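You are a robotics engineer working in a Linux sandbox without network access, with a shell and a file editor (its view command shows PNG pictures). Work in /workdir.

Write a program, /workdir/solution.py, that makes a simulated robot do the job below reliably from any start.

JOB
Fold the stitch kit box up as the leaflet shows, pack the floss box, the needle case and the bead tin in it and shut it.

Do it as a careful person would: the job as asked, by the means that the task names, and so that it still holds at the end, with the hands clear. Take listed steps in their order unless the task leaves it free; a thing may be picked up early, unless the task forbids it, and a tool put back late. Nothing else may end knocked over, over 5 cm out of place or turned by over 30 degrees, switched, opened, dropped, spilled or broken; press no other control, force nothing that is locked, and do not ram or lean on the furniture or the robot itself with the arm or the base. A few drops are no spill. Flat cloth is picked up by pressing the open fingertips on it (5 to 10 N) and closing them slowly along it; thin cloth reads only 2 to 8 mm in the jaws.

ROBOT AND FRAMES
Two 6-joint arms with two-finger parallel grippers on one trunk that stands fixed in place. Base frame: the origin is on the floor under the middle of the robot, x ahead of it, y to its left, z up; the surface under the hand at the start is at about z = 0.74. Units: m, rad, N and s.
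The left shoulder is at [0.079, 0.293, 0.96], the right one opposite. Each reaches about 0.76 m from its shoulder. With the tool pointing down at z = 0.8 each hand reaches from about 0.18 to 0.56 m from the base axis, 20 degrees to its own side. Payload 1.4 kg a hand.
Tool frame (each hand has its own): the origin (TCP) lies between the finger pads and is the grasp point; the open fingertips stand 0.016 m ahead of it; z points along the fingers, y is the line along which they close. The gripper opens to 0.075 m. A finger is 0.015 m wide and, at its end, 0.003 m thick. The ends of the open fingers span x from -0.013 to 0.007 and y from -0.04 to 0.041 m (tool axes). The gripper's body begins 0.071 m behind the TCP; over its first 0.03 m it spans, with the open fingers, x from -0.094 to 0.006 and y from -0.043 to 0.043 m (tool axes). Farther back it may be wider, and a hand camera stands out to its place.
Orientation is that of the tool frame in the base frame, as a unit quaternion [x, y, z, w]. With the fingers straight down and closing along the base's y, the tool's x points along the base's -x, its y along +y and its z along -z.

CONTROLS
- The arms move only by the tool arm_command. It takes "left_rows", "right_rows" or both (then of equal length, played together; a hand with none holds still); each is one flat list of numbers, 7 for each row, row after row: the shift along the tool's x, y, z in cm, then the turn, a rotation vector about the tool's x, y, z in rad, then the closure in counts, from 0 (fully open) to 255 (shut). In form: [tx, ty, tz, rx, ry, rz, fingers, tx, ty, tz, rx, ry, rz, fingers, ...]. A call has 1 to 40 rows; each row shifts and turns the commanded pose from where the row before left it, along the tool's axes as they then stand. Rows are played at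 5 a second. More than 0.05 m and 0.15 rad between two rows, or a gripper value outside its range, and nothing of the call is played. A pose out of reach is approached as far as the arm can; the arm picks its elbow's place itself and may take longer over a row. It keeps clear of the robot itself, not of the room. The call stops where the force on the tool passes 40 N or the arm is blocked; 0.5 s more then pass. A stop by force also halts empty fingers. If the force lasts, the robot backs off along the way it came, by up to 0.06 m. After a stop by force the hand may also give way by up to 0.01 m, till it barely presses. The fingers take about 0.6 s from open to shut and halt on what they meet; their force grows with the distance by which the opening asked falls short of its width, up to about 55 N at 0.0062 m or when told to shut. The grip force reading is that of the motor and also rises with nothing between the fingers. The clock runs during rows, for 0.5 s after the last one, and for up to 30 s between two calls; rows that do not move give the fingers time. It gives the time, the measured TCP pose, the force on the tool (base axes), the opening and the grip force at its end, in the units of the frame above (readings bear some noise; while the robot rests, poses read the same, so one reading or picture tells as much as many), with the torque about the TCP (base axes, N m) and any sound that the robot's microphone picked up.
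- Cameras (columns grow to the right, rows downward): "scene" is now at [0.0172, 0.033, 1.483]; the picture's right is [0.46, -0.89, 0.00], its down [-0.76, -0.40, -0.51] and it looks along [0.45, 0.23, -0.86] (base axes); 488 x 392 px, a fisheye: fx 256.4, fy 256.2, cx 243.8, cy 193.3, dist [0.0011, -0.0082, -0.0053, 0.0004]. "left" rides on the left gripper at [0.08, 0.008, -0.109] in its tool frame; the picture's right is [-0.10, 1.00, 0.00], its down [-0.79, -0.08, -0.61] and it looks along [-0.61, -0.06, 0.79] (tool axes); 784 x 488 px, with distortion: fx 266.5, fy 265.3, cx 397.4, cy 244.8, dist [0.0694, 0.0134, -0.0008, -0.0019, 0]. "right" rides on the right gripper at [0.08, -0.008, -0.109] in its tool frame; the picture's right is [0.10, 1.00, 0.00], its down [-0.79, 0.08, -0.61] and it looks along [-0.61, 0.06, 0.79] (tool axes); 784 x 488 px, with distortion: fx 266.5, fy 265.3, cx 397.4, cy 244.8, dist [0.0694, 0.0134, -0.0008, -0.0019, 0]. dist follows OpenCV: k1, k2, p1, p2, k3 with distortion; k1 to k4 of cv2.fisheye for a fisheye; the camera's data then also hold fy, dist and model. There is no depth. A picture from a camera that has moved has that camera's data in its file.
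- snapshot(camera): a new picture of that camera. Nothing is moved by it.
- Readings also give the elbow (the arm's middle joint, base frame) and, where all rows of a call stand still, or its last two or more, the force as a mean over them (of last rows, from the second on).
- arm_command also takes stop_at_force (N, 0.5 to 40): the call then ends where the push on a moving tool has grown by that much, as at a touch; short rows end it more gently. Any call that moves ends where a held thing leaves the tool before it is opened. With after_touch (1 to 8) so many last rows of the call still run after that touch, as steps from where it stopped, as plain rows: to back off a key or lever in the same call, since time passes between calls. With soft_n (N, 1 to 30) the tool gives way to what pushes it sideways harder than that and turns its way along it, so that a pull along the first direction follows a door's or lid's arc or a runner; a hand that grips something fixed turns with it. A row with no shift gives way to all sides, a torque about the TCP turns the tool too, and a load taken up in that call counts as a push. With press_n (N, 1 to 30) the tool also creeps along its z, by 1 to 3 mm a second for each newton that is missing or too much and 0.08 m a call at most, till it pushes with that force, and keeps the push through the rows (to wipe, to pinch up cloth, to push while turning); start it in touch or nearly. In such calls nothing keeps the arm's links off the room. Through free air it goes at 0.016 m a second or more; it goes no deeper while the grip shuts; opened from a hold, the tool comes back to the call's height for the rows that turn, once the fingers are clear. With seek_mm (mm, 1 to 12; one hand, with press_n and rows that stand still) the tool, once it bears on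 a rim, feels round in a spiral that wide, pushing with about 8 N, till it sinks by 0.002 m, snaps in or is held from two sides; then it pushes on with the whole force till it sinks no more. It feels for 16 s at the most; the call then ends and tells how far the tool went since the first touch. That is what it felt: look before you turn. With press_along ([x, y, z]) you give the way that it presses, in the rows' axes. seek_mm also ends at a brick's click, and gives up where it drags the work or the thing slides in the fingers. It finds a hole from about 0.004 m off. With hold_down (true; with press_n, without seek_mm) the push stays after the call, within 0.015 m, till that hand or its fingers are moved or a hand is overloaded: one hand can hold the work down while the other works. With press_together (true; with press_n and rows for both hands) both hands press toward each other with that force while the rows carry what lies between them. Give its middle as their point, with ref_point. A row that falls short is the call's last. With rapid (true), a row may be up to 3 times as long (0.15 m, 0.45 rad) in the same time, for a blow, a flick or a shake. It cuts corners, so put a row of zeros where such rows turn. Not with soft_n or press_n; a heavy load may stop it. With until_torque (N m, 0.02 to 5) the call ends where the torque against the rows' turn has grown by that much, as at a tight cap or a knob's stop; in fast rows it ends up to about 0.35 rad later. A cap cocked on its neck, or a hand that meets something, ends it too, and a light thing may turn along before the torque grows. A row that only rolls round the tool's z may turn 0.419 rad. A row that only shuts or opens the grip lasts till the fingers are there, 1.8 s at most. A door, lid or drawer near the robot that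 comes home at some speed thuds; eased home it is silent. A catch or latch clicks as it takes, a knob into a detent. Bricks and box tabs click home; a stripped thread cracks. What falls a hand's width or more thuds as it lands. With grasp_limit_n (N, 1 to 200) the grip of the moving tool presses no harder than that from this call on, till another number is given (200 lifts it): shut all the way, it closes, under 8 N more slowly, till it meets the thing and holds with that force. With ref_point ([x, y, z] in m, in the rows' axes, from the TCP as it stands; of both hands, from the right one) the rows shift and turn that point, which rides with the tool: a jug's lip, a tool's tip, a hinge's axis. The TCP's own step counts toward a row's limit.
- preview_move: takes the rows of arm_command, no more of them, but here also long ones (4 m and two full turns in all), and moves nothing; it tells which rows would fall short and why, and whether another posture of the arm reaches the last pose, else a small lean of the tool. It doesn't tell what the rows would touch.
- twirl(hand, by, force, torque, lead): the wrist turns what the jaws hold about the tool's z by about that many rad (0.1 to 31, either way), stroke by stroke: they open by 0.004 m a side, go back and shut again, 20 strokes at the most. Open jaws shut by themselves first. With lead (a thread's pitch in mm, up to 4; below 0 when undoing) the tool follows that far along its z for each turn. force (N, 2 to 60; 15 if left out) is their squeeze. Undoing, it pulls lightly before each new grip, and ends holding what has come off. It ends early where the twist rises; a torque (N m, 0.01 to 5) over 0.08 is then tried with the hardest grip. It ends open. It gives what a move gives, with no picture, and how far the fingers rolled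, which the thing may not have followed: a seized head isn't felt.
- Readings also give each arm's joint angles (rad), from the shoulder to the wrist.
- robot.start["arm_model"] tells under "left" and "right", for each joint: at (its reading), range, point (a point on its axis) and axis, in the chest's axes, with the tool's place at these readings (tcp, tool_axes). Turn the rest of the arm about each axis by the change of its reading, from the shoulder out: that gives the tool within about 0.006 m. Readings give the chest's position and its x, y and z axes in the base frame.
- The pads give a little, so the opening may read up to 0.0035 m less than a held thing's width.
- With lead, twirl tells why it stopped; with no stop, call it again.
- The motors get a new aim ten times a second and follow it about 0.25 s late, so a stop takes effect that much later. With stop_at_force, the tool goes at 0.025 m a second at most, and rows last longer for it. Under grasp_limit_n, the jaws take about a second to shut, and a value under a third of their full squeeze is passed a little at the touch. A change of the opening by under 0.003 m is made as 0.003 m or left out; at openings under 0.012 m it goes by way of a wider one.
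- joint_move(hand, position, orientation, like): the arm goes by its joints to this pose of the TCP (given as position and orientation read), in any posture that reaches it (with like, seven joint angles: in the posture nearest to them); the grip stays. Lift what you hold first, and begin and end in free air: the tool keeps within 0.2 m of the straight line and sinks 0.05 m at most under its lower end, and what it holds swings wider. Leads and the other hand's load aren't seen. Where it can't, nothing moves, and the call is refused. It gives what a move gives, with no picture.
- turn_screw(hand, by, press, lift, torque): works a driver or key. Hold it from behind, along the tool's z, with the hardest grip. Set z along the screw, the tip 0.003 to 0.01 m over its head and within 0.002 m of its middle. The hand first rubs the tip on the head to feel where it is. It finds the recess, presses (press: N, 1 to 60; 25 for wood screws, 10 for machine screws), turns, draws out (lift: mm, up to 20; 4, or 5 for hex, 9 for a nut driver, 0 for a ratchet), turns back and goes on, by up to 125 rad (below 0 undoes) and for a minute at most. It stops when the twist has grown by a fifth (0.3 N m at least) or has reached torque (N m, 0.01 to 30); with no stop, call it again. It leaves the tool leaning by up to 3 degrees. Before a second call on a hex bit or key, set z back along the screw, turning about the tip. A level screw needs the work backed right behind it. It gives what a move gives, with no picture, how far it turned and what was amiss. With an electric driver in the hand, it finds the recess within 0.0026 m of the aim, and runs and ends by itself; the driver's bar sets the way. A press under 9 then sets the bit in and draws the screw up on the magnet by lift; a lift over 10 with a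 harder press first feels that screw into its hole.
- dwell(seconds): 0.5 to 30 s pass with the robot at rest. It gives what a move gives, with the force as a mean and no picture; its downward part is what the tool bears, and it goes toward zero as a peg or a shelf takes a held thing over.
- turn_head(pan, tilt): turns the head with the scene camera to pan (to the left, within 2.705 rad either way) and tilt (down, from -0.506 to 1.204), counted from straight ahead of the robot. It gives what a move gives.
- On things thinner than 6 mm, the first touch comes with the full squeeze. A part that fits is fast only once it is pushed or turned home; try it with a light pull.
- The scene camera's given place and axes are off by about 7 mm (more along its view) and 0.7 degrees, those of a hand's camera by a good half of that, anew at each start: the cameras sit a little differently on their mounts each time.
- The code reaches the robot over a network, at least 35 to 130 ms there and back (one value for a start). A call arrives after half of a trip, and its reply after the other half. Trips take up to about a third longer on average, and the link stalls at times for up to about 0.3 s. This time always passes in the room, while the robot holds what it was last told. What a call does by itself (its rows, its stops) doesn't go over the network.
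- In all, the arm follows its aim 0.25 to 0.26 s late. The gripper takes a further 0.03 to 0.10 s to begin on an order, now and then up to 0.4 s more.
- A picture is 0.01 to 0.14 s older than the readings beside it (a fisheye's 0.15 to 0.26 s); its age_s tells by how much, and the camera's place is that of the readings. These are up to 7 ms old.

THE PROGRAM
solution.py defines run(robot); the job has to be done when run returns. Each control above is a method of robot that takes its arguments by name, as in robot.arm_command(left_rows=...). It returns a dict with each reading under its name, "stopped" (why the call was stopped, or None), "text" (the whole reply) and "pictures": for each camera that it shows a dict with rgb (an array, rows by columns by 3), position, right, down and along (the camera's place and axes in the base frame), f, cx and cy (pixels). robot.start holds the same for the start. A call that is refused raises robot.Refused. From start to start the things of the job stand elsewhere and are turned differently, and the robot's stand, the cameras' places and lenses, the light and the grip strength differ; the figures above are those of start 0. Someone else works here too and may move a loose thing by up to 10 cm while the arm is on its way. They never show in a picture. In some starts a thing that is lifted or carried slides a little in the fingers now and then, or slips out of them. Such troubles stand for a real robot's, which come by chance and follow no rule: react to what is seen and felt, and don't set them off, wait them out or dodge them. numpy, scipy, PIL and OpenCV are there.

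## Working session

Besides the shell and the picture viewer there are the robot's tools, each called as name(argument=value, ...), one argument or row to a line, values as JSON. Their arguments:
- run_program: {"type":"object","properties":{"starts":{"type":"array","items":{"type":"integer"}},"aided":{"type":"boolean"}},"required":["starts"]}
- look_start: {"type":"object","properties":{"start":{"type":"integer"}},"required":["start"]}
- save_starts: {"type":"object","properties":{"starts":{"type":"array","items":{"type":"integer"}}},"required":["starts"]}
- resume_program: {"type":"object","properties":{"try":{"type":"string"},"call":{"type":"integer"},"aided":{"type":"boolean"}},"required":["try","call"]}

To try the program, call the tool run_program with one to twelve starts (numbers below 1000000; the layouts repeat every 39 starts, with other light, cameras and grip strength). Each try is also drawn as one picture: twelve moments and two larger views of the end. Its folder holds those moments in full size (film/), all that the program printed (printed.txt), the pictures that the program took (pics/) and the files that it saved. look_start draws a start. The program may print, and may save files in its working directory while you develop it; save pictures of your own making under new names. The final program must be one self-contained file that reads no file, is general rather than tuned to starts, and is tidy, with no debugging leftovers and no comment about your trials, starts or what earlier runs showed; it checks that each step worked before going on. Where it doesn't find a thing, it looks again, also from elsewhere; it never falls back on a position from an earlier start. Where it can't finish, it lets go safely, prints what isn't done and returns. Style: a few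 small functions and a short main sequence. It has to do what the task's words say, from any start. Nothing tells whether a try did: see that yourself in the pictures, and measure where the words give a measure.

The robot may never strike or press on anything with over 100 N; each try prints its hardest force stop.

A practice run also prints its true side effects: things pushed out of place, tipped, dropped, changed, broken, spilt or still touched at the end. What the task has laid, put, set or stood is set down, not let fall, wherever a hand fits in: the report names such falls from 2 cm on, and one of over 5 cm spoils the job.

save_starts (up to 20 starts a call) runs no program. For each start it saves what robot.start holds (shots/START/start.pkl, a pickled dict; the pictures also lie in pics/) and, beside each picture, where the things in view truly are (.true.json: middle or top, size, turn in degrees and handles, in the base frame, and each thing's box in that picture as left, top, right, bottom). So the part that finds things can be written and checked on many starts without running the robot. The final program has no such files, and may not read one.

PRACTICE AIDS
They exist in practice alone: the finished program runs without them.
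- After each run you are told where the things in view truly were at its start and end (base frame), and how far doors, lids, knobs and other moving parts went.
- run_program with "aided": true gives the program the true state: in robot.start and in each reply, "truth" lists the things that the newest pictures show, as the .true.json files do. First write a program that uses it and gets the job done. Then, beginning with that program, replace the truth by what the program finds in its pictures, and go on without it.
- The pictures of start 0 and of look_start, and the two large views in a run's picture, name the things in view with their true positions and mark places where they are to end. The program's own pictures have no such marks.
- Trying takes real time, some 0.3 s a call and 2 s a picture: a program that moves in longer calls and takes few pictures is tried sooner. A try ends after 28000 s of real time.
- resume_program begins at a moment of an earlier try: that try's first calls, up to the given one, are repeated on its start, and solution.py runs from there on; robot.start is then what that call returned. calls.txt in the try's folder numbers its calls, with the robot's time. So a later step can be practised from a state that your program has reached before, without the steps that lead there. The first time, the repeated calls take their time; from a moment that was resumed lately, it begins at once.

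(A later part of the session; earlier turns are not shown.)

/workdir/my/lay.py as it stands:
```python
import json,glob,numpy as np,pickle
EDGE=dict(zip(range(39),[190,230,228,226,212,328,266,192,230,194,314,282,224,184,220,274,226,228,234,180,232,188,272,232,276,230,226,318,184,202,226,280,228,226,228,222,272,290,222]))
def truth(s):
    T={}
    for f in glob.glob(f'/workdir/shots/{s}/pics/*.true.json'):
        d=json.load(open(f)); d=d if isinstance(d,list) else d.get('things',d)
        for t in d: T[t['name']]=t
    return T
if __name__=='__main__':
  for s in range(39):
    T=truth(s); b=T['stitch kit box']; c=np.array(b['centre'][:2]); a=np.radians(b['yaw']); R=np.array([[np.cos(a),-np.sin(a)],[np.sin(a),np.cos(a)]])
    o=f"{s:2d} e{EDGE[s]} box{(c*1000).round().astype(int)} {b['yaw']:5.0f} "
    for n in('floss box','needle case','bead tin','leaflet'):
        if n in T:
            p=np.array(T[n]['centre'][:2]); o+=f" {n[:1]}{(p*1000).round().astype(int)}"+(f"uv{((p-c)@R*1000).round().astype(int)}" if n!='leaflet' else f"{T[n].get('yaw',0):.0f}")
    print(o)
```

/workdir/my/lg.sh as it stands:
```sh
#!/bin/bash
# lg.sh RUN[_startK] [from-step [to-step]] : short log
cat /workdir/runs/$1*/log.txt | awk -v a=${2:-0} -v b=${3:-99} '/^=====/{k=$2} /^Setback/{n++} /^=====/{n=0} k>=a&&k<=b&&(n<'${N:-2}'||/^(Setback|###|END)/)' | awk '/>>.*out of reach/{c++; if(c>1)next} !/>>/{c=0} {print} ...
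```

```bash
cd /workdir; N=4 my/lg.sh 058_start0 3 3; echo; N=3 my/lg.sh 058_start5 2 3 | head -60
```

```text
===== 3 fold up the right side
 79 look n114 [382.5 3.3 88.9] r[1 4 0 -2 -1 -1] | box[381 0 1] 89 LS95
 82 look n134 [381.2 3.2 88.9] l[3 6 -2 -1 1 2] | box[381 0 1] 89 LS95
 83 in t159 l[102.1 1.3 0.9] F[-13 -4 -4] w61 r[-21.3 3.6 2.6] F[6 -1 -19] | box[381 0 1] 89 LS95
 84 up t164 l[68.6 0.6 38.6] F[-5 3 1] w61 r[-21.4 3.6 2.6] F[6 -1 -19] | box[381 0 1] 89 LS95 RS74
Setback (fold up the right side): the finger slips off the side
 89 look n254 [384.2 4.4 88.6] share 0.69 | box[381 0 1] 89 LS95 RS47
 92 look n52 [382.7 4.1 88.8] r[2 3 1 -2 0 -1] | box[381 0 1] 89 LS95 RS47
 95 look n42 [384.3 -5.6 88.3] l[0 14 -1 -3 0 1] | box[381 0 1] 89 LS94 RS47
 96 in t188 l[66.6 -6.6 3.9] F[-7 -2 -3] w60 r[-21.1 -0.9 3.5] F[8 0 -21] | box[381 0 1] 89 LS94 RS79
 97 up t193 l[65.8 -7.3 9.7] F[-7 0 6] w60 r[-21.1 -0.8 3.6] F[7 0 -20] | box[381 0 1] 89 LS94 RS83
104 over t208 l[62.7 -4.5 11.1] F[-10 -2 -16] | box[381 0 1] 89 LS94 RS160 RFE-71 RBE-73
110 look n426 [383.9 4.5 88.6] RS40 r[1 0 6 0 -1 -1] l[1 16 -3 -3 1 1] | box[381 0 1] 89 LS94 RS95
Setback (fold up the right side): the side springs back
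114 look n281 [384.2 4.7 88.7] share 0.58 | box[381 0 1] 89 LS94 RS95
117 look n76 [387 4.4 88.9] r[-2 1 5 0 0 -1] | box[381 0 1] 89 LS94 RS95
121 over t245 l[66.2 -7 12.1] F[-3 -1 -7] | box[381 4 1] 89 LS94 RS156 RFE-63 RBE-64
127 look n465 [384.2 8.3 88.9] RS79 r[0 2 5 -1 -1 -1] l[1 5 2 0 1 1] | box[381 4 1] 89 LS94 RS95
Setback (fold up the right side): the side springs back
131 look n300 [384.4 8.3 88.9] share 0.67 | box[381 4 1] 89 LS94 RS95
134 look n88 [384.7 8.2 88.7] r[-1 1 5 -1 0 -1] | box[381 4 1] 89 LS94 RS95
 >>137 stopped in row 9 (left hand): the force on the tool passed its limit at 40 N (the readings are from after the stop)
Setback (fold up the right side): stopped in row 9 (left hand): the force on the tool passed its limit at 40 N (the readings are from after the stop)
##### 3 call 137 t277 False box[381 5 1] 89 LS94 RS95
END box[381 5 1] 89 LS94 RS95 f[331 -373 10]-14 n[415 -294 8]2 b[509 -372 9]-44?

===== 2 fold up the left side
 47 look n140 [472.4 174 39.8] l[0 1 2 -1 2 1] | box[474 173 1] 39
 48 dragged t102 l[-8.1 38.7 8 ] F[-2 -1 -4] | box[482 5 1] 41
 50 look n430 [480.7 8.9 41.3] share 0.93 | box[482 5 1] 41
 52 look n210 [481.3 6.5 41.1] l[-1 3 1 -1 2 1] | box[482 5 1] 41
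 53 dragged t111 l[98.9 109.7 2.9] F[-2 3 -4] r[-92 -124.7 5.8] F[2 0 -4] | box[472 -5 1] 82
 55 look n407 [471.5 0.1 82.9] share 0.96 | box[472 -5 2] 82
 58 look n136 [471.6 -4.6 82.7] l[-1 7 -1 -1 2 1] | box[472 -5 2] 82
 61 look n134 [472 -3 82.2] r[0 1 -1 2 -1 2] | box[472 -5 1] 82
 62 in t126 r[-95.9 2.2 2.4] F[14 -7 -6] w60 l[22.2 5.2 2 ] F[-7 -1 -19] | box[472 -5 1] 82
 63 up t131 r[-89.1 1.4 28.9] F[13 0 -1] w61 l[21.4 4.7 2.1] F[-7 -1 -20] | box[472 -4 1] 82 LS32
 66 over t142 r[-61.1 7.7 5.7] F[3 -7 -2] | box[472 -4 1] 82 LS16
 72 look n565 [471.5 -1.4 83.1] LS18 l[-1 10 -2 -1 2 1] r[1 5 2 1 -2 3] | box[472 -5 2] 82 LS16
Setback (fold up the left side): the side springs back
 76 look n394 [471.8 -1.3 83.1] share 0.98 | box[472 -5 2] 82 LS16
 79 look n121 [471.8 -3 83 ] l[-1 9 -1 -1 2 1] | box[472 -5 2] 82 LS16
 86 over t184 r[-56.5 1.4 15.6] F[8 2 -15] | box[472 -5 1] 82 LS143
 92 look n546 [471.3 -1.5 83.1] l[-1 11 -3 -1 2 1] r[0 2 1 1 -3 3] | box[472 -5 2] 82
##### 2 call 92 t195 True box[472 -5 2] 82
===== 3 fold up the right side
 95 look n98 [472.7 -2 82.4] r[-2 2 0 0 -1 3] | box[472 -5 2] 82
 98 look n136 [471.2 -1.7 82.6] l[1 7 -2 -2 2 1] | box[472 -5 1] 82
 99 in t209 l[100.6 4 0.6] F[-7 7 -5] w61 r[-19.4 2 2.5] F[6 0 -18] | box[472 -5 1] 82
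100 up t214 l[93 3.8 28.1] F[-11 -1 0] w61 r[-19.4 1.8 2.6] F[7 0 -19] | box[472 -5 1] 82 RS33
104 over t227 l[89.1 -0.2 -2.4] F[-7 -4 -5] | box[472 -5 1] 82 RS70
110 look n505 [471.3 -1.7 82.8] RS59 r[-2 3 0 0 -1 3] l[0 5 0 -2 2 1] | box[473 -6 1] 82 RS56
Setback (fold up the right side): the side springs back
114 look n301 [470.8 -1.4 82.9] share 0.96 | box[473 -6 1] 82 RS56
117 look n156 [472.2 -2.2 82.4] r[-3 3 0 0 -1 3] | box[473 -6 1] 82 RS56
120 over t263 l[64.5 3.4 6.3] F[0 1 -3] | box[472 -4 1] 82 RS50
126 look n440 [470.5 0.4 82.8] RS63 r[-3 0 1 1 -1 3] l[-1 5 1 -1 2 1] | box[472 -3 2] 82 RS49
Setback (fold up the right side): the side springs back
130 look n268 [470.2 1.5 83.1] share 0.96 | box[472 -3 2] 82 RS49
133 look n132 [470.8 0.5 82.7] r[-3 1 0 0 -1 3] | box[472 -3 2] 82 RS49
136 over t300 l[65.2 5.9 6.4] F[-2 -10 -2] | box[472 -3 1] 82 RS48
142 look n457 [470.2 1.1 82.8] RS60 r[-3 2 0 0 -1 3] l[-1 4 1 -1 2 1] | box[472 -3 1] 82 RS48
Setback (fold up the right side): the side springs back
Setback (fold up the right side): the side springs back
##### 3 call 158 t346 False box[471 1 2] 83 RS48
END box[471 1 2] 83 RS48 f[520 -342 10]-6 n[489 -282 8]4 b[391 -342 9]-22
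```

```bash
cd /workdir; N=2 my/lg.sh 058_start28 0 1; echo; N=3 my/lg.sh 058_start29 4 10
```

```text
===== 0 look over the table
 3 look n453 [359.4 317.8 -178.4] share 1.03 h[1 4 -7 0 0 0] | box[363 304 1] -178
 9 look n842 [361.8 305.7 -178.5] h[1 -1 -3 -1 0 0] l[-2 5 -1 0 -2 1] r[0 0 2 1 -5 3] | box[363 304 1] -178
 note edges 190 -386 mounts [-0.3 -2.9 4.5] [6.8 -3.9 0.4]
##### 0 call 9 t6 True box[363 304 1] -178
===== 1 make room
 11 found f[352.1 -143.8 31 ] n[631 -49.6 35 ] b[373.1 -28.7 122.5] | f[354 -146 10]31 n[633 -51 8]33 b[376 -31 9]-89
 13 hover [355.5 -156.6 31.1] lean 0 | f[354 -146 10]31 n[633 -51 8]33 b[376 -31 9]-89
 14 grasped t19 r[353.7 -149.2 5.5] F[-1 0 0] w41 | f[351 -142 10]31 n[633 -51 8]33 b[376 -31 9]-89
 17 down t24 r[53.5 642 5.7] F[2 -1 -3] w41 | f[331 -341 11]-8 n[633 -51 8]33 b[376 -31 9]-89
 20 found f[327.6 -340.4 -8.3] n[630.7 -49.9 34.9] b[373.1 -28.8 123 ] | f[331 -341 10]-8 n[633 -51 8]33 b[376 -31 9]-89
 22 hover [381.4 -43.9 121.2] lean 0 | f[331 -341 10]-8 n[633 -51 8]33 b[376 -31 9]-89
 23 grasped t38 r[376.8 -35.9 6.4] F[2 2 0] w43 | f[331 -341 10]-8 n[633 -51 8]33 b[372 -27 9]-89
 26 down t44 r[-134.6 648 6.9] F[1 0 -3] w43 | f[331 -341 10]-8 n[633 -51 8]33 b[512 -340 10]45t3
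 29 found f[327.4 -340.6 -8.6] n[630.9 -49.7 35 ] b[507.7 -336.9 127.9] | f[331 -341 10]-8 n[633 -51 8]33 b[513 -339 9]45
 31 hover None lean 34 | f[331 -341 10]-8 n[633 -51 8]33 b[513 -339 9]45
Setback (make room): the needle case is not where it was
 35 look n377 [361.7 305.7 -178.5] share 0.93 | box[363 304 1] -178
 37 found f[327.6 -340.4 -8.3] n[631 -49.7 35.2] b[508 -336.8 -7.1] | f[331 -341 10]-8 n[633 -51 8]33 b[513 -339 9]45
 39 hover None lean 34 | f[331 -341 10]-8 n[633 -51 8]33 b[513 -339 9]45
Setback (make room): the needle case is not where it was
Setback (make room): the needle case is not where it was
Setback (make room): the needle case is not where it was
##### 1 call 55 t98 False box[363 304 1] -178
END box[363 304 1] -178 f[331 -341 10]-8 n[633 -51 8]33 b[513 -339 9]45

===== 4 fold in the right front ear
 97 look n87 [378.9 17.8 94 ] l[0 -2 0 -3 -2 1] | box[378 16 1] 94 LS94 RFE-8 RBE-8
 98 gripped t187 l[87.4 -1.2 20.9] F[-2 0 0] w2 | box[377 20 2] 94 LS94 RFE-8 RBE-8
 99 slid t193 l[87.5 -0.4 21.8] F[5 -4 -5] w2 | box[393 61 2] 1 t1 LS94 RFE-8 RBE-8
102 look n412 [393.6 62.6 0.9] LS95 l[0 -2 -2 -2 -1 1] | box[393 61 1] 1 LS94 RFE-8 RBE-8
104 look n130 [393.6 61.9 0.6] l[0 -1 1 -2 -1 1] m0.07 | box[393 61 1] 1 LS94 RFE-8 RBE-8
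105 gripped t200 l[88 49.4 24.5] F[0 0 -1] w2 | box[392 62 2] 1 LS94 RFE-8 RBE-8
107 look n64 [391.8 61.8 0.4] r[1 6 0 1 -1 -1] m0.04 | box[392 62 2] 1 LS94 RFE-8 RBE-8
108 ear t208 r[65.2 -42.4 35.7] F[8 6 0] | box[390 62 2] 0 LS94 RFE148 RBE-8
112 look n515 [392.4 64 0.2] r[3 10 4 1 -2 -1] | box[392 62 2] 0 LS94 RBE-8
##### 4 call 113 t217 True box[392 62 2] 0 LS94 RBE-8
===== 5 fold in the left front ear
115 look n110 [392.4 63.5 0.4] l[0 0 3 -2 -1 1] | box[392 62 2] 0 LS94 RBE-8
116 gripped t223 l[-84.2 48.9 25.3] F[0 -1 0] w2 | box[391 62 2] 0 RBE-8
118 look n180 [392.6 61 1.2] r[2 10 -2 2 -3 0] | box[391 62 2] 0 RBE-8
119 ear t230 r[-63.9 -46.7 29.2] F[2 3 -2] | box[396 64 2] 2 LFE148 RBE-8
123 look n488 [396.6 65.5 1.2] r[0 13 -2 1 -3 -1] | box[395 63 2] 1 RBE-8
##### 5 call 124 t238 True box[395 63 1] 1 RBE-8
===== 6 fold the front over the ears
127 look n98 [395.9 65.7 1.3] l[1 0 1 -2 -1 0] | box[395 63 1] 1 RBE-8
130 look n141 [395.3 65.7 1.3] r[0 9 -1 0 -3 -1] | box[395 63 1] 1 RBE-8
131 in t251 r[0.7 -134 3.2] F[7 15 -6] w61 l[-2.1 22.8 -0.5] F[3 -7 -19] | box[395 63 1] 1 RBE-8
132 up t256 r[0.6 -102.9 51.1] F[1 7 -4] w60 l[-3.1 22.9 -0.4] F[2 -6 -20] | box[396 63 1] 1 WT57.0 IW14.1 RBE-8
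135 f70 t265 r[-0.4 -70.5 53.6] F[3 4 -4] | box[396 64 1] 1 FW84.1 WT35.4 IW1.5 RBE-8
138 look n431 [396.6 66.7 1.2] FW39 l[4 3 2 -3 -2 0] | box[396 64 1] 1 FW39.1 WT29.2 IW1.4 RBE-8
139 roll t271 r[-0.8 -74 41.8] F[0 2 0] w58 | box[396 64 1] 1 FW89.6 WT34.4 IW1.5 RBE-8
140 roll t274 r[-0.5 -51.3 30.9] F[7 6 -7] w42 | box[396 64 1] 1 FW90.6 WT94.3 IW12.7 LFE94 RFE94 RBE-8
141 roll t276 r[1.2 -56.2 2.2] F[5 4 -9] w33 | box[396 64 1] 1 FW90.4 WT97.5 IW52.1 RBE-8
142 gap24 t280 r[1 -60.4 3.8] F[-2 -1 0] w23 | box[396 64 1] 1 FW88.6 WT87.1 IW76.1 RBE-8
 >>143 stopped in row 3 (right hand): the held thing left the tool
144 gap14 t284 r[0.8 -65.3 5 ] F[-1 -1 0] w15 | box[396 64 1] 1 FW89.5 WT70.1 IW106.1 RBE-8
145 hook t290 r[2.6 -85.1 12.9] F[-4 -19 3] w28 l[-1.4 31 -0.2] F[1 6 -22] | box[396 64 1] 1 FW89.9 WT70.5 IW109.6 RBE-8
146 hook t294 r[2.4 -84.9 4.4] F[5 -7 -14] w27 l[-1.8 31.2 -0.9] F[1 6 -23] | box[396 64 1] 1 FW89.6 WT79.1 IW101.3 RBE-8
147 hook t298 r[1.9 -80.8 5.2] F[1 -2 -6] w26 l[-0.5 29.6 0.2] F[1 1 -27] | box[396 64 1] 1 FW89.6 WT79.1 IW101.3 RBE-8
 note locked 92484.91 sprung 83498.05 clicks 0
154 look n97 [397.6 64.4 1.6] r[-1 9 0 0 -3 -1] | box[396 64 1] 1 FW89.5 WT79.0 IW100.0 RBE-8?
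 >>155 heard: click, click
155 seated t312 r[0.1 -65.9 49.5] F[-1 0 -23] w30 | box[396 64 1] 1 FW89.7 WT85.5 IW93.7 RBE-8
##### 6 call 156 t314 True box[396 64 2] 1 FW89.4 WT85.5 IW93.7 RBE-8?
===== 7 fold in the right back ear
158 look n163 [396.3 62.6 1.6] r[1 8 3 1 -2 -1] | box[396 64 2] 1 FW89.4 WT85.5 IW93.7 RBE-8
161 look n81 [397.3 65.1 1.4] l[2 0 0 -2 -2 1] | box[396 64 1] 1 FW89.4 WT85.5 IW93.7 RBE-8
162 ear t328 l[68.4 48.5 30.8] F[6 -4 -1] | box[396 64 1] 1 FW89.4 WT85.5 IW93.7 RBE170
166 look n381 [397 66.5 1.4] l[2 0 0 -2 -2 1] | box[396 64 1] 1 FW89.4 WT85.5 IW93.7 RBE98
##### 7 call 167 t337 True box[396 64 1] 1 FW89.4 WT85.5 IW93.7 RBE98
===== 8 fold in the left back ear
169 look n125 [396.3 64.1 1.8] r[1 8 4 1 -2 -1] | box[396 64 1] 1 FW89.4 WT85.5 IW93.7 RBE98
172 look n170 [397.4 65 0.9] l[0 -1 -2 -3 -2 1] | box[396 64 1] 1 FW89.4 WT85.5 IW93.7 RBE98
 >>173 the left forearm leant on something, up to 9 N
173 ear t349 l[-55.3 48.1 27.1] F[-3 -9 -2] | box[396 64 1] 1 FW89.4 WT85.5 IW93.7 LBE134 RBE98
 >>174 the left forearm leant on something, up to 9 N
 >>175 the left forearm leant on something, up to 9 N
177 look n389 [397 67.5 1.3] l[0 -2 -2 -2 -2 1] | box[396 64 1] 1 FW89.4 WT85.5 IW93.7 LBE77 RBE98
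##### 8 call 178 t358 True box[396 64 1] 1 FW89.4 WT85.4 IW93.7 LBE77 RBE98
===== 9 fold up the back
181 look n166 [397 64.2 1.8] r[1 9 0 1 -3 -1] | box[396 64 1] 1 FW89.4 WT85.4 IW93.7 LBE77 RBE98
182 gripped t366 r[-20 -68.7 17.8] F[-1 -1 0] w9 | box[395 66 2] 3 FW89.6 WT85.8 IW94.8 LBE77 RBE98
183 slid t369 r[-15.8 -60.4 18.5] F[1 -1 -5] w9 | box[424 -38 45] 22 t37 FW89.5 WT85.8 IW94.8 BW-1 LBE77 RBE98
186 look n425 [415 -18.6 22.9] BW-3 l[2 -4 3 -1 -2 2] m0.04 | box[424 -38 45] 22 t37 FW89.5 WT85.8 IW94.8 BW-1 LBE77 RBE98
187 grip t377 l[-5.6 189.3 189.2] F[-1 1 0] w2 r[-15.9 -60.6 18.6] F[3 -1 -5] w9 | box[424 -38 45] 22 t38 FW89.5 WT85.8 IW94.8 BW-1? FL1 LBE77 RBE98?
189 up t383 l[-5.6 89.6 157.1] F[6 -10 0] w3 r[-21.2 -66.4 16.8] F[0 2 -4] w9 | box[419 -22 4] 22 t2 FW90.5 WT86.0 IW94.6 BW-1? LID77 FL-4 LBE80 RBE98?
193 look n400 [418.1 -19.6 22.7] BW42 l[0 -5 7 0 -2 1] m0.07 | box[418 -22 1] 23 IW95.2 BW9 LID38 LBE77 RBE98
196 look n612 [417.8 -19 22.9] BW12 LID35 l[-2 -2 5 -1 -2 1] r[1 8 0 0 -2 -1] | box[418 -22 1] 23 IW95.2 BW9 LID38 LBE77 RBE98
Setback (fold up the back): the back springs flat
198 slid t401 r[-21.4 -67.4 16.5] F[-5 -1 -4] w9 | box[418 -21 2] 23 IW95.2 BW9 LID38 LBE77 RBE98
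201 look n369 [417.4 -19.5 23.1] share 1.04 | box[418 -21 1] 23 WT84.3 BW9 LID38 LBE77? RBE98
203 look n147 [417.1 -21.2 23.2] r[1 8 1 0 -2 -1] | box[418 -21 1] 23 WT84.3 BW9? LID38 LBE77 RBE98
204 gripped t411 r[-20 -69.1 21.1] F[2 -1 -1] w9 | box[416 -21 2] 24 WT84.2 IW96.3 BW9 LID37 LBE77 RBE98
205 slid t413 r[-20.4 -69.2 21 ] F[3 5 -6] w9 | box[391 55 1] 2 WT84.1 IW96.5 BW9? LID37 LBE77 RBE98
208 look n119 [392.2 55.2 1.3] r[-1 10 7 2 -2 -2] | box[391 55 1] 2 WT83.3 IW95.8 BW9? LID37 LBE77 RBE98
211 look n80 [390.7 56.3 2 ] l[0 -2 3 0 -2 1] | box[391 55 1] 2 WT83.3 IW95.8 BW8 LID37? LBE77 RBE98
212 ear t429 l[65.9 47.3 31 ] F[9 -6 -3] | box[391 55 1] 2 WT83.3 IW95.8 BW8 LID37? LBE77 RBE172
216 look n312 [391.8 58.1 2.2] l[2 -1 2 -1 -1 1] | box[391 55 1] 2 WT83.3 IW95.8 BW8 LID37 LBE77 RBE102
219 look n106 [391.3 56.4 2.1] r[-1 9 7 2 -2 -1] | box[391 55 1] 2 WT83.3 IW95.8 BW8 LID37 LBE77 RBE102
222 look n134 [392.2 58.6 0.9] l[0 -3 2 -1 -1 1] | box[391 55 1] 2 WT83.3 IW95.8 BW8 LID37 LBE77 RBE102
223 ear t450 l[-70.5 39.4 25.1] F[-3 1 0] | box[391 55 1] 2 WT83.3 IW95.8 BW8 LID37 LBE169 RBE102
227 look n340 [391.8 57.4 1.9] l[0 -5 3 0 -1 1] | box[391 55 1] 2 WT83.3 IW95.8 BW8 LID37 LBE98 RBE102
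231 look n136 [390.3 55.3 1.9] r[1 8 3 2 -1 -1] | box[391 55 1] 2 WT83.3 IW95.8 BW8 LID37 LBE98 RBE102
232 gripped t466 r[-22.3 -68.7 17.4] F[-1 0 -1] w9 | box[391 58 2] 3 WT83.5 IW97.1 BW8 LID36 LBE98 RBE102
233 slid t468 r[-21.9 -67.9 16.7] F[8 -1 -5] w9 | box[423 -23 16] 23 t12 WT83.3 IW97.2 BW8 LID36? LBE98 RBE102
236 look n479 [417.6 -15.1 23.3] BW6 l[-4 -7 14 0 -2 2] | box[423 -23 16] 23 t12 WT83.3 IW97.2 BW8 LID36 LBE98 RBE102
237 grip t476 l[-2.1 180 158.1] F[0 0 0] w3 r[-22.6 -67.6 16.9] F[3 0 -4] w9 | box[424 -23 16] 23 t12 WT83.3 IW97.2 BW8? LID36 FL1 LBE98 RBE102?
 >>239 left hand (row 15: the arm would meet the other arm; short by 0.006 m and 0.017 rad)
239 up t481 l[-3.5 80.3 156.4] F[0 -6 -1] w3 r[-22.1 -67 16 ] F[3 3 -4] w9 | box[423 -17 2] 23 WT83.5 IW97.1 BW8? LID83 FL-4 LBE98 RBE102?
243 look n445 [420.2 -11.7 24.3] BW17 l[-1 -5 8 0 -1 1] | box[421 -15 1] 24 WT83.5 IW97.1 BW7 LID44 LBE98 RBE102
246 look n518 [420.7 -12.1 23.8] BW8 LID43 l[0 -1 5 -1 -1 1] r[0 9 2 0 -1 -1] | box[421 -15 1] 24 WT83.5 IW97.1 BW7 LID44 LBE98 RBE102
Setback (fold up the back): the back springs flat
248 slid t499 r[-22.6 -66.9 14.9] F[6 -1 -3] w9 | box[420 -12 1] 25 WT83.1 IW97.4 BW7 LID43 LBE98 RBE102
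251 look n346 [420.1 -9.5 24.8] share 1.04 | box[420 -12 1] 25 WT82.4 IW96.6? BW7 LID43 LBE98 RBE102
253 look n139 [420.1 -11.3 25 ] r[0 8 4 0 -1 -1] | box[420 -12 1] 25 WT82.4 IW96.6 BW7? LID43 LBE98 RBE102
254 gripped t510 r[-19.3 -68.3 16.7] F[-3 0 0] w9 | box[418 -10 2] 26 WT82.5 IW98.1 BW7? LID42 LBE98 RBE102
255 slid t512 r[-19.6 -68.5 16.5] F[-9 -3 -5] w9 | box[392 55 1] 2 WT82.2 IW98.3 BW7? LID46 LBE98 RBE102
258 look n114 [392.1 55.5 1.4] r[-2 10 5 0 -2 -2] | box[392 55 1] 2 WT81.7 IW97.4 BW7? LID46 LBE98 RBE102
261 look n0 [392.1 55.5 1.4] l[0 -1 4 -1 -1 1] m0.51 | box[396 56 1] -1 FW89.5 WT81.7 IW97.4 LID109 LBE98 RBE102 RLW10
Setback (fold up the back): the box is not seen where it was
##### 9 call 305 t608 True box[424 -22 1] 23 WT82.0 IW98.5 BW55? LID54 LBE97 RBE102? RLW1
===== 10 fold in the right wing
307 slid t612 r[-21 -69.7 16.8] F[6 -2 -5] w9 | box[438 -15 1] 30 WT81.7 IW98.8 BW24 LID53 LBE97 RBE102 RLW1?
310 look n353 [438.6 -13.2 30.2] BW26 LID51 l[-3 -2 4 -1 -3 1] | box[439 -15 1] 30 WT81.6 IW98.9 BW24? LID53 LBE97 RBE102 RLW1
311 grip t619 l[105.6 93.4 106.3] F[0 0 0] r[-21.8 -69.2 16.9] F[5 -1 -4] w9 | box[439 -15 1] 30 WT81.6 IW98.9 BW24? LID50 LBE97 RBE102 RLW1
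Setback (fold in the right wing): the wing is not in the fingers
313 slid t623 r[-21.8 -66.6 16.4] F[1 0 -5] w9 | box[441 -14 1] 31 WT81.5 IW99.0 BW24? LID49 LBE97 RBE102 RLW1
316 look n220 [446 43.5 51 ] share 0.97 | box[443 39 2] 49 WT80.9 IW98.1? BW20 LID42 LBE97 RBE102 RLW1
319 look n31 [444.6 44.7 49.8] r[2 5 1 0 -2 0] m0.22 | box[443 39 1] 49 WT80.9 IW98.1 BW20? LID41 LBE97 RBE102? RLW1
320 gripped t635 r[-14.9 -74.8 17.3] F[11 -2 0] w9 | box[434 43 3] 50 t1 WT81.0 IW99.5 BW20? LID41? LBE97 RBE102 RLW1
321 slid t637 r[6.7 -75.8 32.4] F[1 -2 -7] w9 | box[431 -5 2] 31 t1 WT80.7 IW99.8 BW20? LID42 LBE97 RBE102 RLW1?
324 look n282 [436.2 -4.5 30.1] BW21 LID51 l[-1 -2 2 0 -3 1] | box[436 -6 2] 31 WT80.7 IW99.8 BW20? LID42 LBE97 RBE102 RLW1
325 grip t645 l[107.1 99.4 97.1] F[1 -2 0] r[-21 -73.9 15.4] F[8 -2 -2] w9 | box[436 -6 2] 31 WT80.7 IW99.8 BW20? LID42 LBE97 RBE102
Setback (fold in the right wing): the wing is not in the fingers
327 slid t649 r[-20.9 -70.4 15.8] F[10 1 -4] w9 | box[440 -1 1] 30 WT80.7 IW99.8 BW20? LID42 LBE97 RBE102
330 look n251 [444.1 41.2 45.7] share 1.00 | box[442 38 2] 44 WT80.2 IW98.8? BW22 LID40 LBE97 RBE102
333 look n37 [444.9 40.9 45.7] r[0 4 1 0 -1 0] m0.17 | box[441 39 1] 44 WT80.2 IW98.8 BW22? LID40 LBE97? RBE102
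334 gripped t661 r[-15.7 -73.7 16 ] F[-2 1 1] w9 | box[437 42 3] 45 t1 WT80.6 IW99.9 BW22? LID40? LBE97 RBE102
335 slid t663 r[9.3 -75.9 33.2] F[-1 -2 -9] w9 | box[431 -6 2] 31 WT80.6 IW99.9 BW22 LID40? LBE97 RBE102
338 look n367 [441.1 -4.2 29.4] BW15 LID50 l[-1 -1 2 -1 -3 1] m0.04 | box[440 -5 1] 30 WT80.6 IW99.9 BW22? LID41 LBE97 RBE102
339 grip t671 l[107.5 109.9 85.4] F[0 0 0] r[-21.5 -73.8 13.3] F[3 -1 -4] w9 | box[440 -6 1] 30 WT80.6 IW99.9 BW22? LID38 LBE97 RBE102
Setback (fold in the right wing): the wing is not in the fingers
Setback (fold in the right wing): the wing is not in the fingers
##### 10 call 353 t696 False box[422 -12 1] 29 WT79.4 IW101.0 BW19 LID38 LBE97 RBE102
END box[425 12 5] 38 t3 WT79.1 IW99.9? BW21 LID40 LBE97 RBE102 f[332 -374 10]-13 n[508 -369 8]-8 b[420 -445 9]1
```

```bash
cd /workdir; grep -l "leant" runs/*/log.txt | while read f; do echo $f; grep -B1 -A1 "leant" $f | cut -c1-170 | head -8; done | tail -60; ls runs/058_start29/; cat runs/058_start29/printed.txt | tail -20
```

```text
runs/058_start29/log.txt
172 look n170 [397.4  65.    0.9]  l[ 0 -1 -2 -3 -2  1] m0.01 | box[396.  64.   1.] 1 t0 FW89.4 WT85.5 IW93.7 LS90 LFE90 LBE-39 RS89 RFE90? RBE98
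   >>173 the left forearm leant on something, up to 9 N
173 ear       t349 l[-55.3  48.1  27.1] F[-3 -9 -2] | box[396.  64.   1.] 1 t0 FW89.4 WT85.5 IW93.7 LS92 LFE90 LBE134 RS89 RFE90? RBE98
   >>174 the left forearm leant on something, up to 9 N
   >>175 the left forearm leant on something, up to 9 N
177 look n389 [397.   67.5   1.3]  LBE84 l[ 0 -2 -2 -2 -2  1] m0.00 | box[396.  64.   1.] 1 t0 FW89.4 WT85.5 IW93.7 LS92 LFE90 LBE77 RS89 RFE90? RBE98
calls.txt
film
film.png
fit003.jpg
fit007.jpg
fit008.jpg
fit009.jpg
fit040.jpg
fit043.jpg
fit045.jpg
fit048.jpg
fit050.jpg
fit053.jpg
fit056.jpg
fit059.jpg
fit072.jpg
fit073.jpg
fit074.jpg
fit077.jpg
fit080.jpg
fit092.jpg
fit093.jpg
fit094.jpg
fit097.jpg
fit101.jpg
fit102.jpg
fit104.jpg
fit107.jpg
fit111.jpg
fit112.jpg
fit115.jpg
fit118.jpg
fit122.jpg
fit123.jpg
fit127.jpg
fit130.jpg
fit137.jpg
fit138.jpg
fit154.jpg
fit158.jpg
fit161.jpg
fit165.jpg
fit166.jpg
fit169.jpg
fit172.jpg
fit176.jpg
fit177.jpg
fit181.jpg
fit185.jpg
fit186.jpg
fit192.jpg
fit193.jpg
fit194.jpg
fit195.jpg
fit196.jpg
fit201.jpg
fit203.jpg
fit208.jpg
fit211.jpg
fit215.jpg
fit216.jpg
fit219.jpg
fit222.jpg
fit226.jpg
fit227.jpg
fit231.jpg
fit235.jpg
fit236.jpg
fit242.jpg
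fit243.jpg
fit244.jpg
fit245.jpg
fit246.jpg
fit251.jpg
fit253.jpg
fit258.jpg
fit261.jpg
fit265.jpg
fit267.jpg
fit270.jpg
fit274.jpg
fit275.jpg
fit278.jpg
fit281.jpg
fit285.jpg
fit286.jpg
fit290.jpg
fit294.jpg
fit295.jpg
fit301.jpg
fit302.jpg
fit303.jpg
fit304.jpg
fit305.jpg
fit309.jpg
fit310.jpg
fit316.jpg
fit319.jpg
fit323.jpg
fit324.jpg
fit330.jpg
fit333.jpg
fit337.jpg
fit338.jpg
fit344.jpg
fit347.jpg
fit351.jpg
fit352.jpg
log.txt
pics
printed.txt
s0.pkl
s1.pkl
s10.pkl
s2.pkl
s3.pkl
s4.pkl
s5.pkl
s6.pkl
s7.pkl
s8.pkl
s9.pkl
solution.py
```

```bash
cd /workdir; for s in 9 34; do N=1 my/lg.sh 058_start$s 7 9; done
```

```text
===== 7 fold in the right back ear
157 look n165 [393.8 65.8 -1.4] r[5 -5 -9 -3 1 3] | box[395 61 2] 1 FW89.4 WT85.3 IW93.8
160 look n100 [395.7 65.2 -1 ] l[4 -1 3 -1 -1 -1] | box[395 61 1] 1 FW89.4 WT85.3 IW93.8
161 ear t345 l[66.7 50.2 28.9] F[4 -3 -1] | box[395 61 1] 1 FW89.4 WT85.3 IW93.8 RBE167
165 look n425 [398.4 60.3 0.5] l[5 -2 3 -1 -1 0] | box[395 61 1] 0 FW89.4 WT85.3 IW93.8 RBE97
##### 7 call 166 t354 True box[395 61 1] 0 FW89.4 WT85.3 IW93.8 RBE97
===== 8 fold in the left back ear
168 look n128 [396.5 63.5 -1 ] r[5 -7 -9 -3 0 3] | box[395 61 1] 0 FW89.4 WT85.3 IW93.8 RBE97
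171 look n198 [395.5 63.1 -0.5] l[5 -1 1 0 -2 0] | box[395 61 1] 0 FW89.4 WT85.3 IW93.8 RBE97
172 ear t367 l[-70.2 40.7 23.1] F[-7 2 0] | box[395 61 1] 0 FW89.4 WT85.3 IW93.8 LBE172 RBE97
176 look n441 [398.3 60.5 0.4] l[4 -4 0 -1 -2 0] | box[395 61 1] 0 FW89.4 WT85.3 IW93.8 LBE100 RBE97
##### 8 call 177 t377 True box[395 61 2] 1 FW89.4 WT85.3 IW93.8 LBE100 RBE97
===== 9 fold up the back
180 look n159 [398.7 62.4 -0.9] r[4 -7 -2 -2 1 3] | box[395 61 2] 1 FW89.4 WT85.3 IW93.8 LBE100 RBE97
181 gripped t384 r[-19.7 -64.1 19 ] F[0 0 -1] w9 | box[395 59 2] 1 FW89.5 WT85.8 IW94.7 LBE100 RBE97
182 slid t388 r[-20.4 -67.7 16 ] F[4 -2 -5] w9 | box[423 -34 50] 20 t40 FW89.5 WT85.8 IW94.7 BW-1 LBE100 RBE97
185 look n503 [419 -17.4 19.7] BW-1 l[5 2 -2 0 0 2] | box[423 -34 50] 20 t40 FW89.5 WT85.8 IW94.7 BW-1 LBE100 RBE97
186 grip t396 l[1.7 180.1 193.9] F[-1 1 0] w2 r[-20.5 -67.7 16.1] F[2 -2 -4] w9 | box[423 -34 50] 20 t40 FW89.5 WT85.8 IW94.7 BW-1? LID3 LBE100 RBE97?
188 up t403 l[4.6 75.8 162.8] F[5 -8 0] w2 r[-18.1 -68 17.2] F[3 1 -3] w9 | box[416 -19 3] 20 t1 FW89.5 WT86.0 IW94.6 BW-1? LID17 LBE100 RBE97?
192 look n527 [419.7 -20.5 19.7] BW41 l[2 2 2 0 -2 0] | box[417 -21 2] 20 BW37 LID6 LBE100 RBE97
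195 look n602 [419.7 -20.8 19.4] BW37 LID5 l[2 2 2 0 -2 0] r[6 -8 -1 -1 1 4] | box[417 -21 2] 20 BW37 LID6 LBE100 RBE97
##### 9 call 195 t416 True box[417 -21 2] 20 BW37 LID6 LBE100 RBE97
===== 7 fold in the right back ear
165 look n130 [396.6 65.2 2.5] r[4 0 -6 -3 0 -2] | box[397 63 2] 1 FW89.4 WT87.2 IW91.9
168 look n84 [397 64.7 1.4] l[2 1 2 -1 0 1] | box[397 62 1] 1 FW89.4 WT87.2 IW91.9
169 ear t355 l[67.7 44.8 33.5] F[6 -4 -1] | box[397 62 1] 1 FW89.4 WT87.2 IW91.9 RBE170
173 look n372 [398.1 63.8 1.5] l[4 0 2 -1 0 1] | box[397 62 1] 1 FW89.4 WT87.2 IW91.9 RBE98
##### 7 call 174 t365 True box[397 63 1] 1 FW89.4 WT87.2 IW91.9 RBE98
===== 8 fold in the left back ear
176 look n124 [396.5 64.1 2.2] r[4 0 -6 -3 0 -2] | box[397 63 1] 1 FW89.4 WT87.2 IW91.9 RBE98
179 look n179 [398.4 64.1 1.4] l[1 0 0 -1 -1 1] | box[397 63 1] 1 FW89.4 WT87.2 IW91.9 RBE98
180 ear t377 l[-73.6 35.8 27.9] F[-6 1 0] | box[397 63 1] 1 FW89.4 WT87.2 IW92.0 LBE172 RBE98
184 look n404 [398.2 63.6 1.4] l[1 -3 1 -1 -1 1] | box[397 63 1] 1 FW89.4 WT87.2 IW92.0 LBE100 RBE98
##### 8 call 185 t386 True box[397 63 1] 2 FW89.4 WT87.2 IW92.0 LBE100 RBE98
===== 9 fold up the back
188 look n182 [397.2 64.7 1.6] r[4 -1 -3 -4 -2 -2] | box[397 63 1] 2 FW89.4 WT87.2 IW92.0 LBE100 RBE98
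189 gripped t393 r[-20.6 -66 18.1] F[-2 -1 -1] w9 | box[396 66 2] 2 FW89.5 WT87.5 IW93.0 LBE100 RBE98
190 slid t396 r[-19.2 -66.9 15.4] F[9 -3 -7] w9 | box[425 -29 48] 23 t41 FW89.5 WT87.5 IW93.0 BW-1 LBE100 RBE98
193 look n558 [417.7 -11.8 22.3] BW1 l[-1 2 2 -1 -1 0] m0.17 | box[425 -29 48] 23 t41 FW89.5 WT87.5 IW93.0 BW-1 LBE100 RBE98
194 grip t404 l[2.4 179.3 201.1] F[0 -1 -1] w2 r[-18.7 -66.1 15.7] F[4 -2 -6] w9 | box[425 -30 48] 23 t41 FW89.5 WT87.6 IW93.0 BW-1? LBE100 RBE98?
196 up t410 l[0.9 75 170.7] F[0 -3 -1] w2 r[-19.8 -66.7 15 ] F[0 1 -3] w9 | box[418 -16 2] 23 t1 FW89.5 WT87.2 IW93.3 BW-1? LID11 LBE100 RBE98?
200 look n542 [419.6 -15.3 22.6] BW39 l[-2 2 7 -1 -1 1] | box[418 -16 1] 23 BW39 LBE100 RBE98
203 look n612 [419.5 -15.2 22.6] BW39 LID-0 l[-2 2 8 -1 -1 1] r[4 -3 -2 -3 -1 -2] | box[418 -16 1] 23 BW39 LBE100 RBE98
##### 9 call 203 t423 True box[418 -16 1] 23 BW39 LBE100 RBE98
```

```bash
cd /workdir; sed -n 168,178p runs/058_start29/calls.txt | cut -c1-260; cat my/pics.py; python3 my/pics.py 058:29 2 172 176 177 31 2>&1 | tail -3
```

```text
168 337.9 s arm_command
169 338.0 s snapshot
170 341.5 s arm_command
171 343.1 s arm_command
172 343.2 s snapshot
173 349.1 s arm_command
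174 353.1 s dwell
175 355.2 s arm_command
176 355.3 s snapshot
177 355.5 s snapshot
178 358.4 s arm_command
import sys,glob,cv2,numpy as np
# pics.py RUN cols n1 n2 ... : program pictures by call number (scene ones are cropped)
def files(run):
    a=run.split(':'); d=glob.glob(f'/workdir/runs/{int(a[0]):03d}_start'+(a[1] if len(a)>1 else '*'))[0]
    calls=[int(l.split()[0]) for l in open(d+'/calls.txt') if 'snapshot' in l]
    fs=[f for f in sorted(glob.glob(d+'/pics/*.png')) if '/000_' not in f]
    return dict(zip(calls[::-1],fs[::-1]))
if __name__=='__main__':
    F=files(sys.argv[1]); cols=int(sys.argv[2]); W={1:784,2:700,3:500,4:380}[cols]; ims=[]
    for n in sys.argv[3:]:
        f=F[int(n)]; im=cv2.imread(f)
        im=im[110:280,110:382] if 'scene' in f else cv2.rotate(im,cv2.ROTATE_180)
        im=cv2.resize(im,(W,W*488//784),interpolation=cv2.INTER_CUBIC if 'scene' in f else cv2.INTER_AREA); cv2.putText(im,n+' '+f.split('_')[-1][:-4],(5,18),0,0.6,(0,255,255),2); ims.append(im)
    while len(ims)%cols: ims.append(ims[0]*0)
    cv2.imwrite('/workdir/my/a.png',np.vstack([np.hstack(ims[i:i+cols]) for i in range(0,len(ims),cols)]))
```

View /workdir/my/a.png

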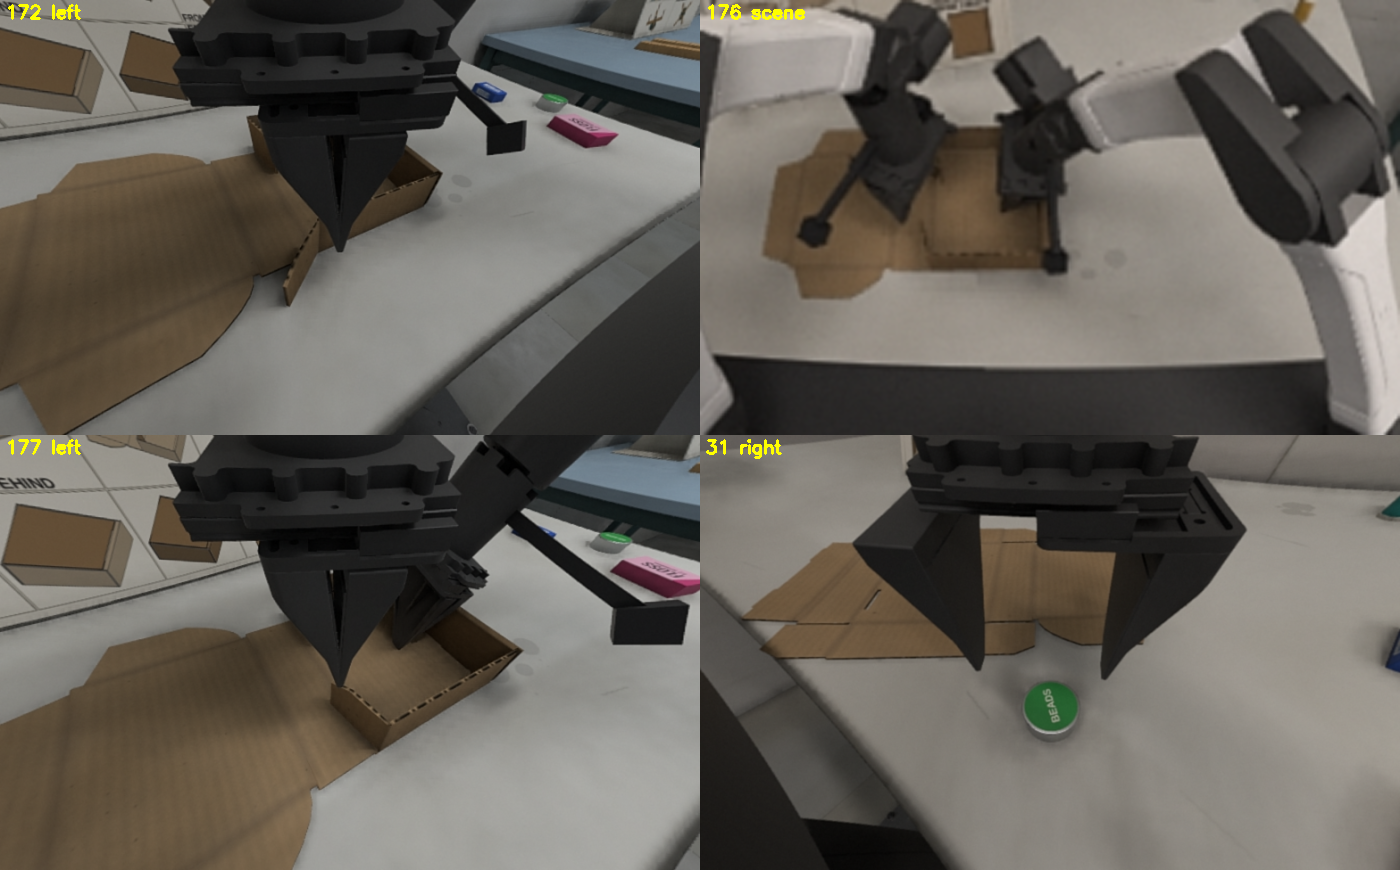

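```bash
cd /workdir; cat my/load.py; python3 my/pics.py 058:28 1 31
```

```text
import json,glob,pickle,sys,time
for _f in ('a_geom','b_vis','dbg'): exec(open(f'/workdir/src/{_f}.py').read())
sys.path.insert(0,'/workdir/my')
import lay
def pic(f):
    c=json.load(open(f.replace('.png','.json'))); c['rgb']=cv2.imread(f)[:,:,::-1].copy(); return c
def grid(ims,cols=2,w=784):
    ims=[cv2.resize(i,(w,int(w*488/784)),interpolation=cv2.INTER_AREA) for i in ims]
    while len(ims)%cols: ims.append(ims[0]*0)
    cv2.imwrite('/workdir/my/a.png',np.vstack([np.hstack(ims[i:i+cols]) for i in range(0,len(ims),cols)]))
```

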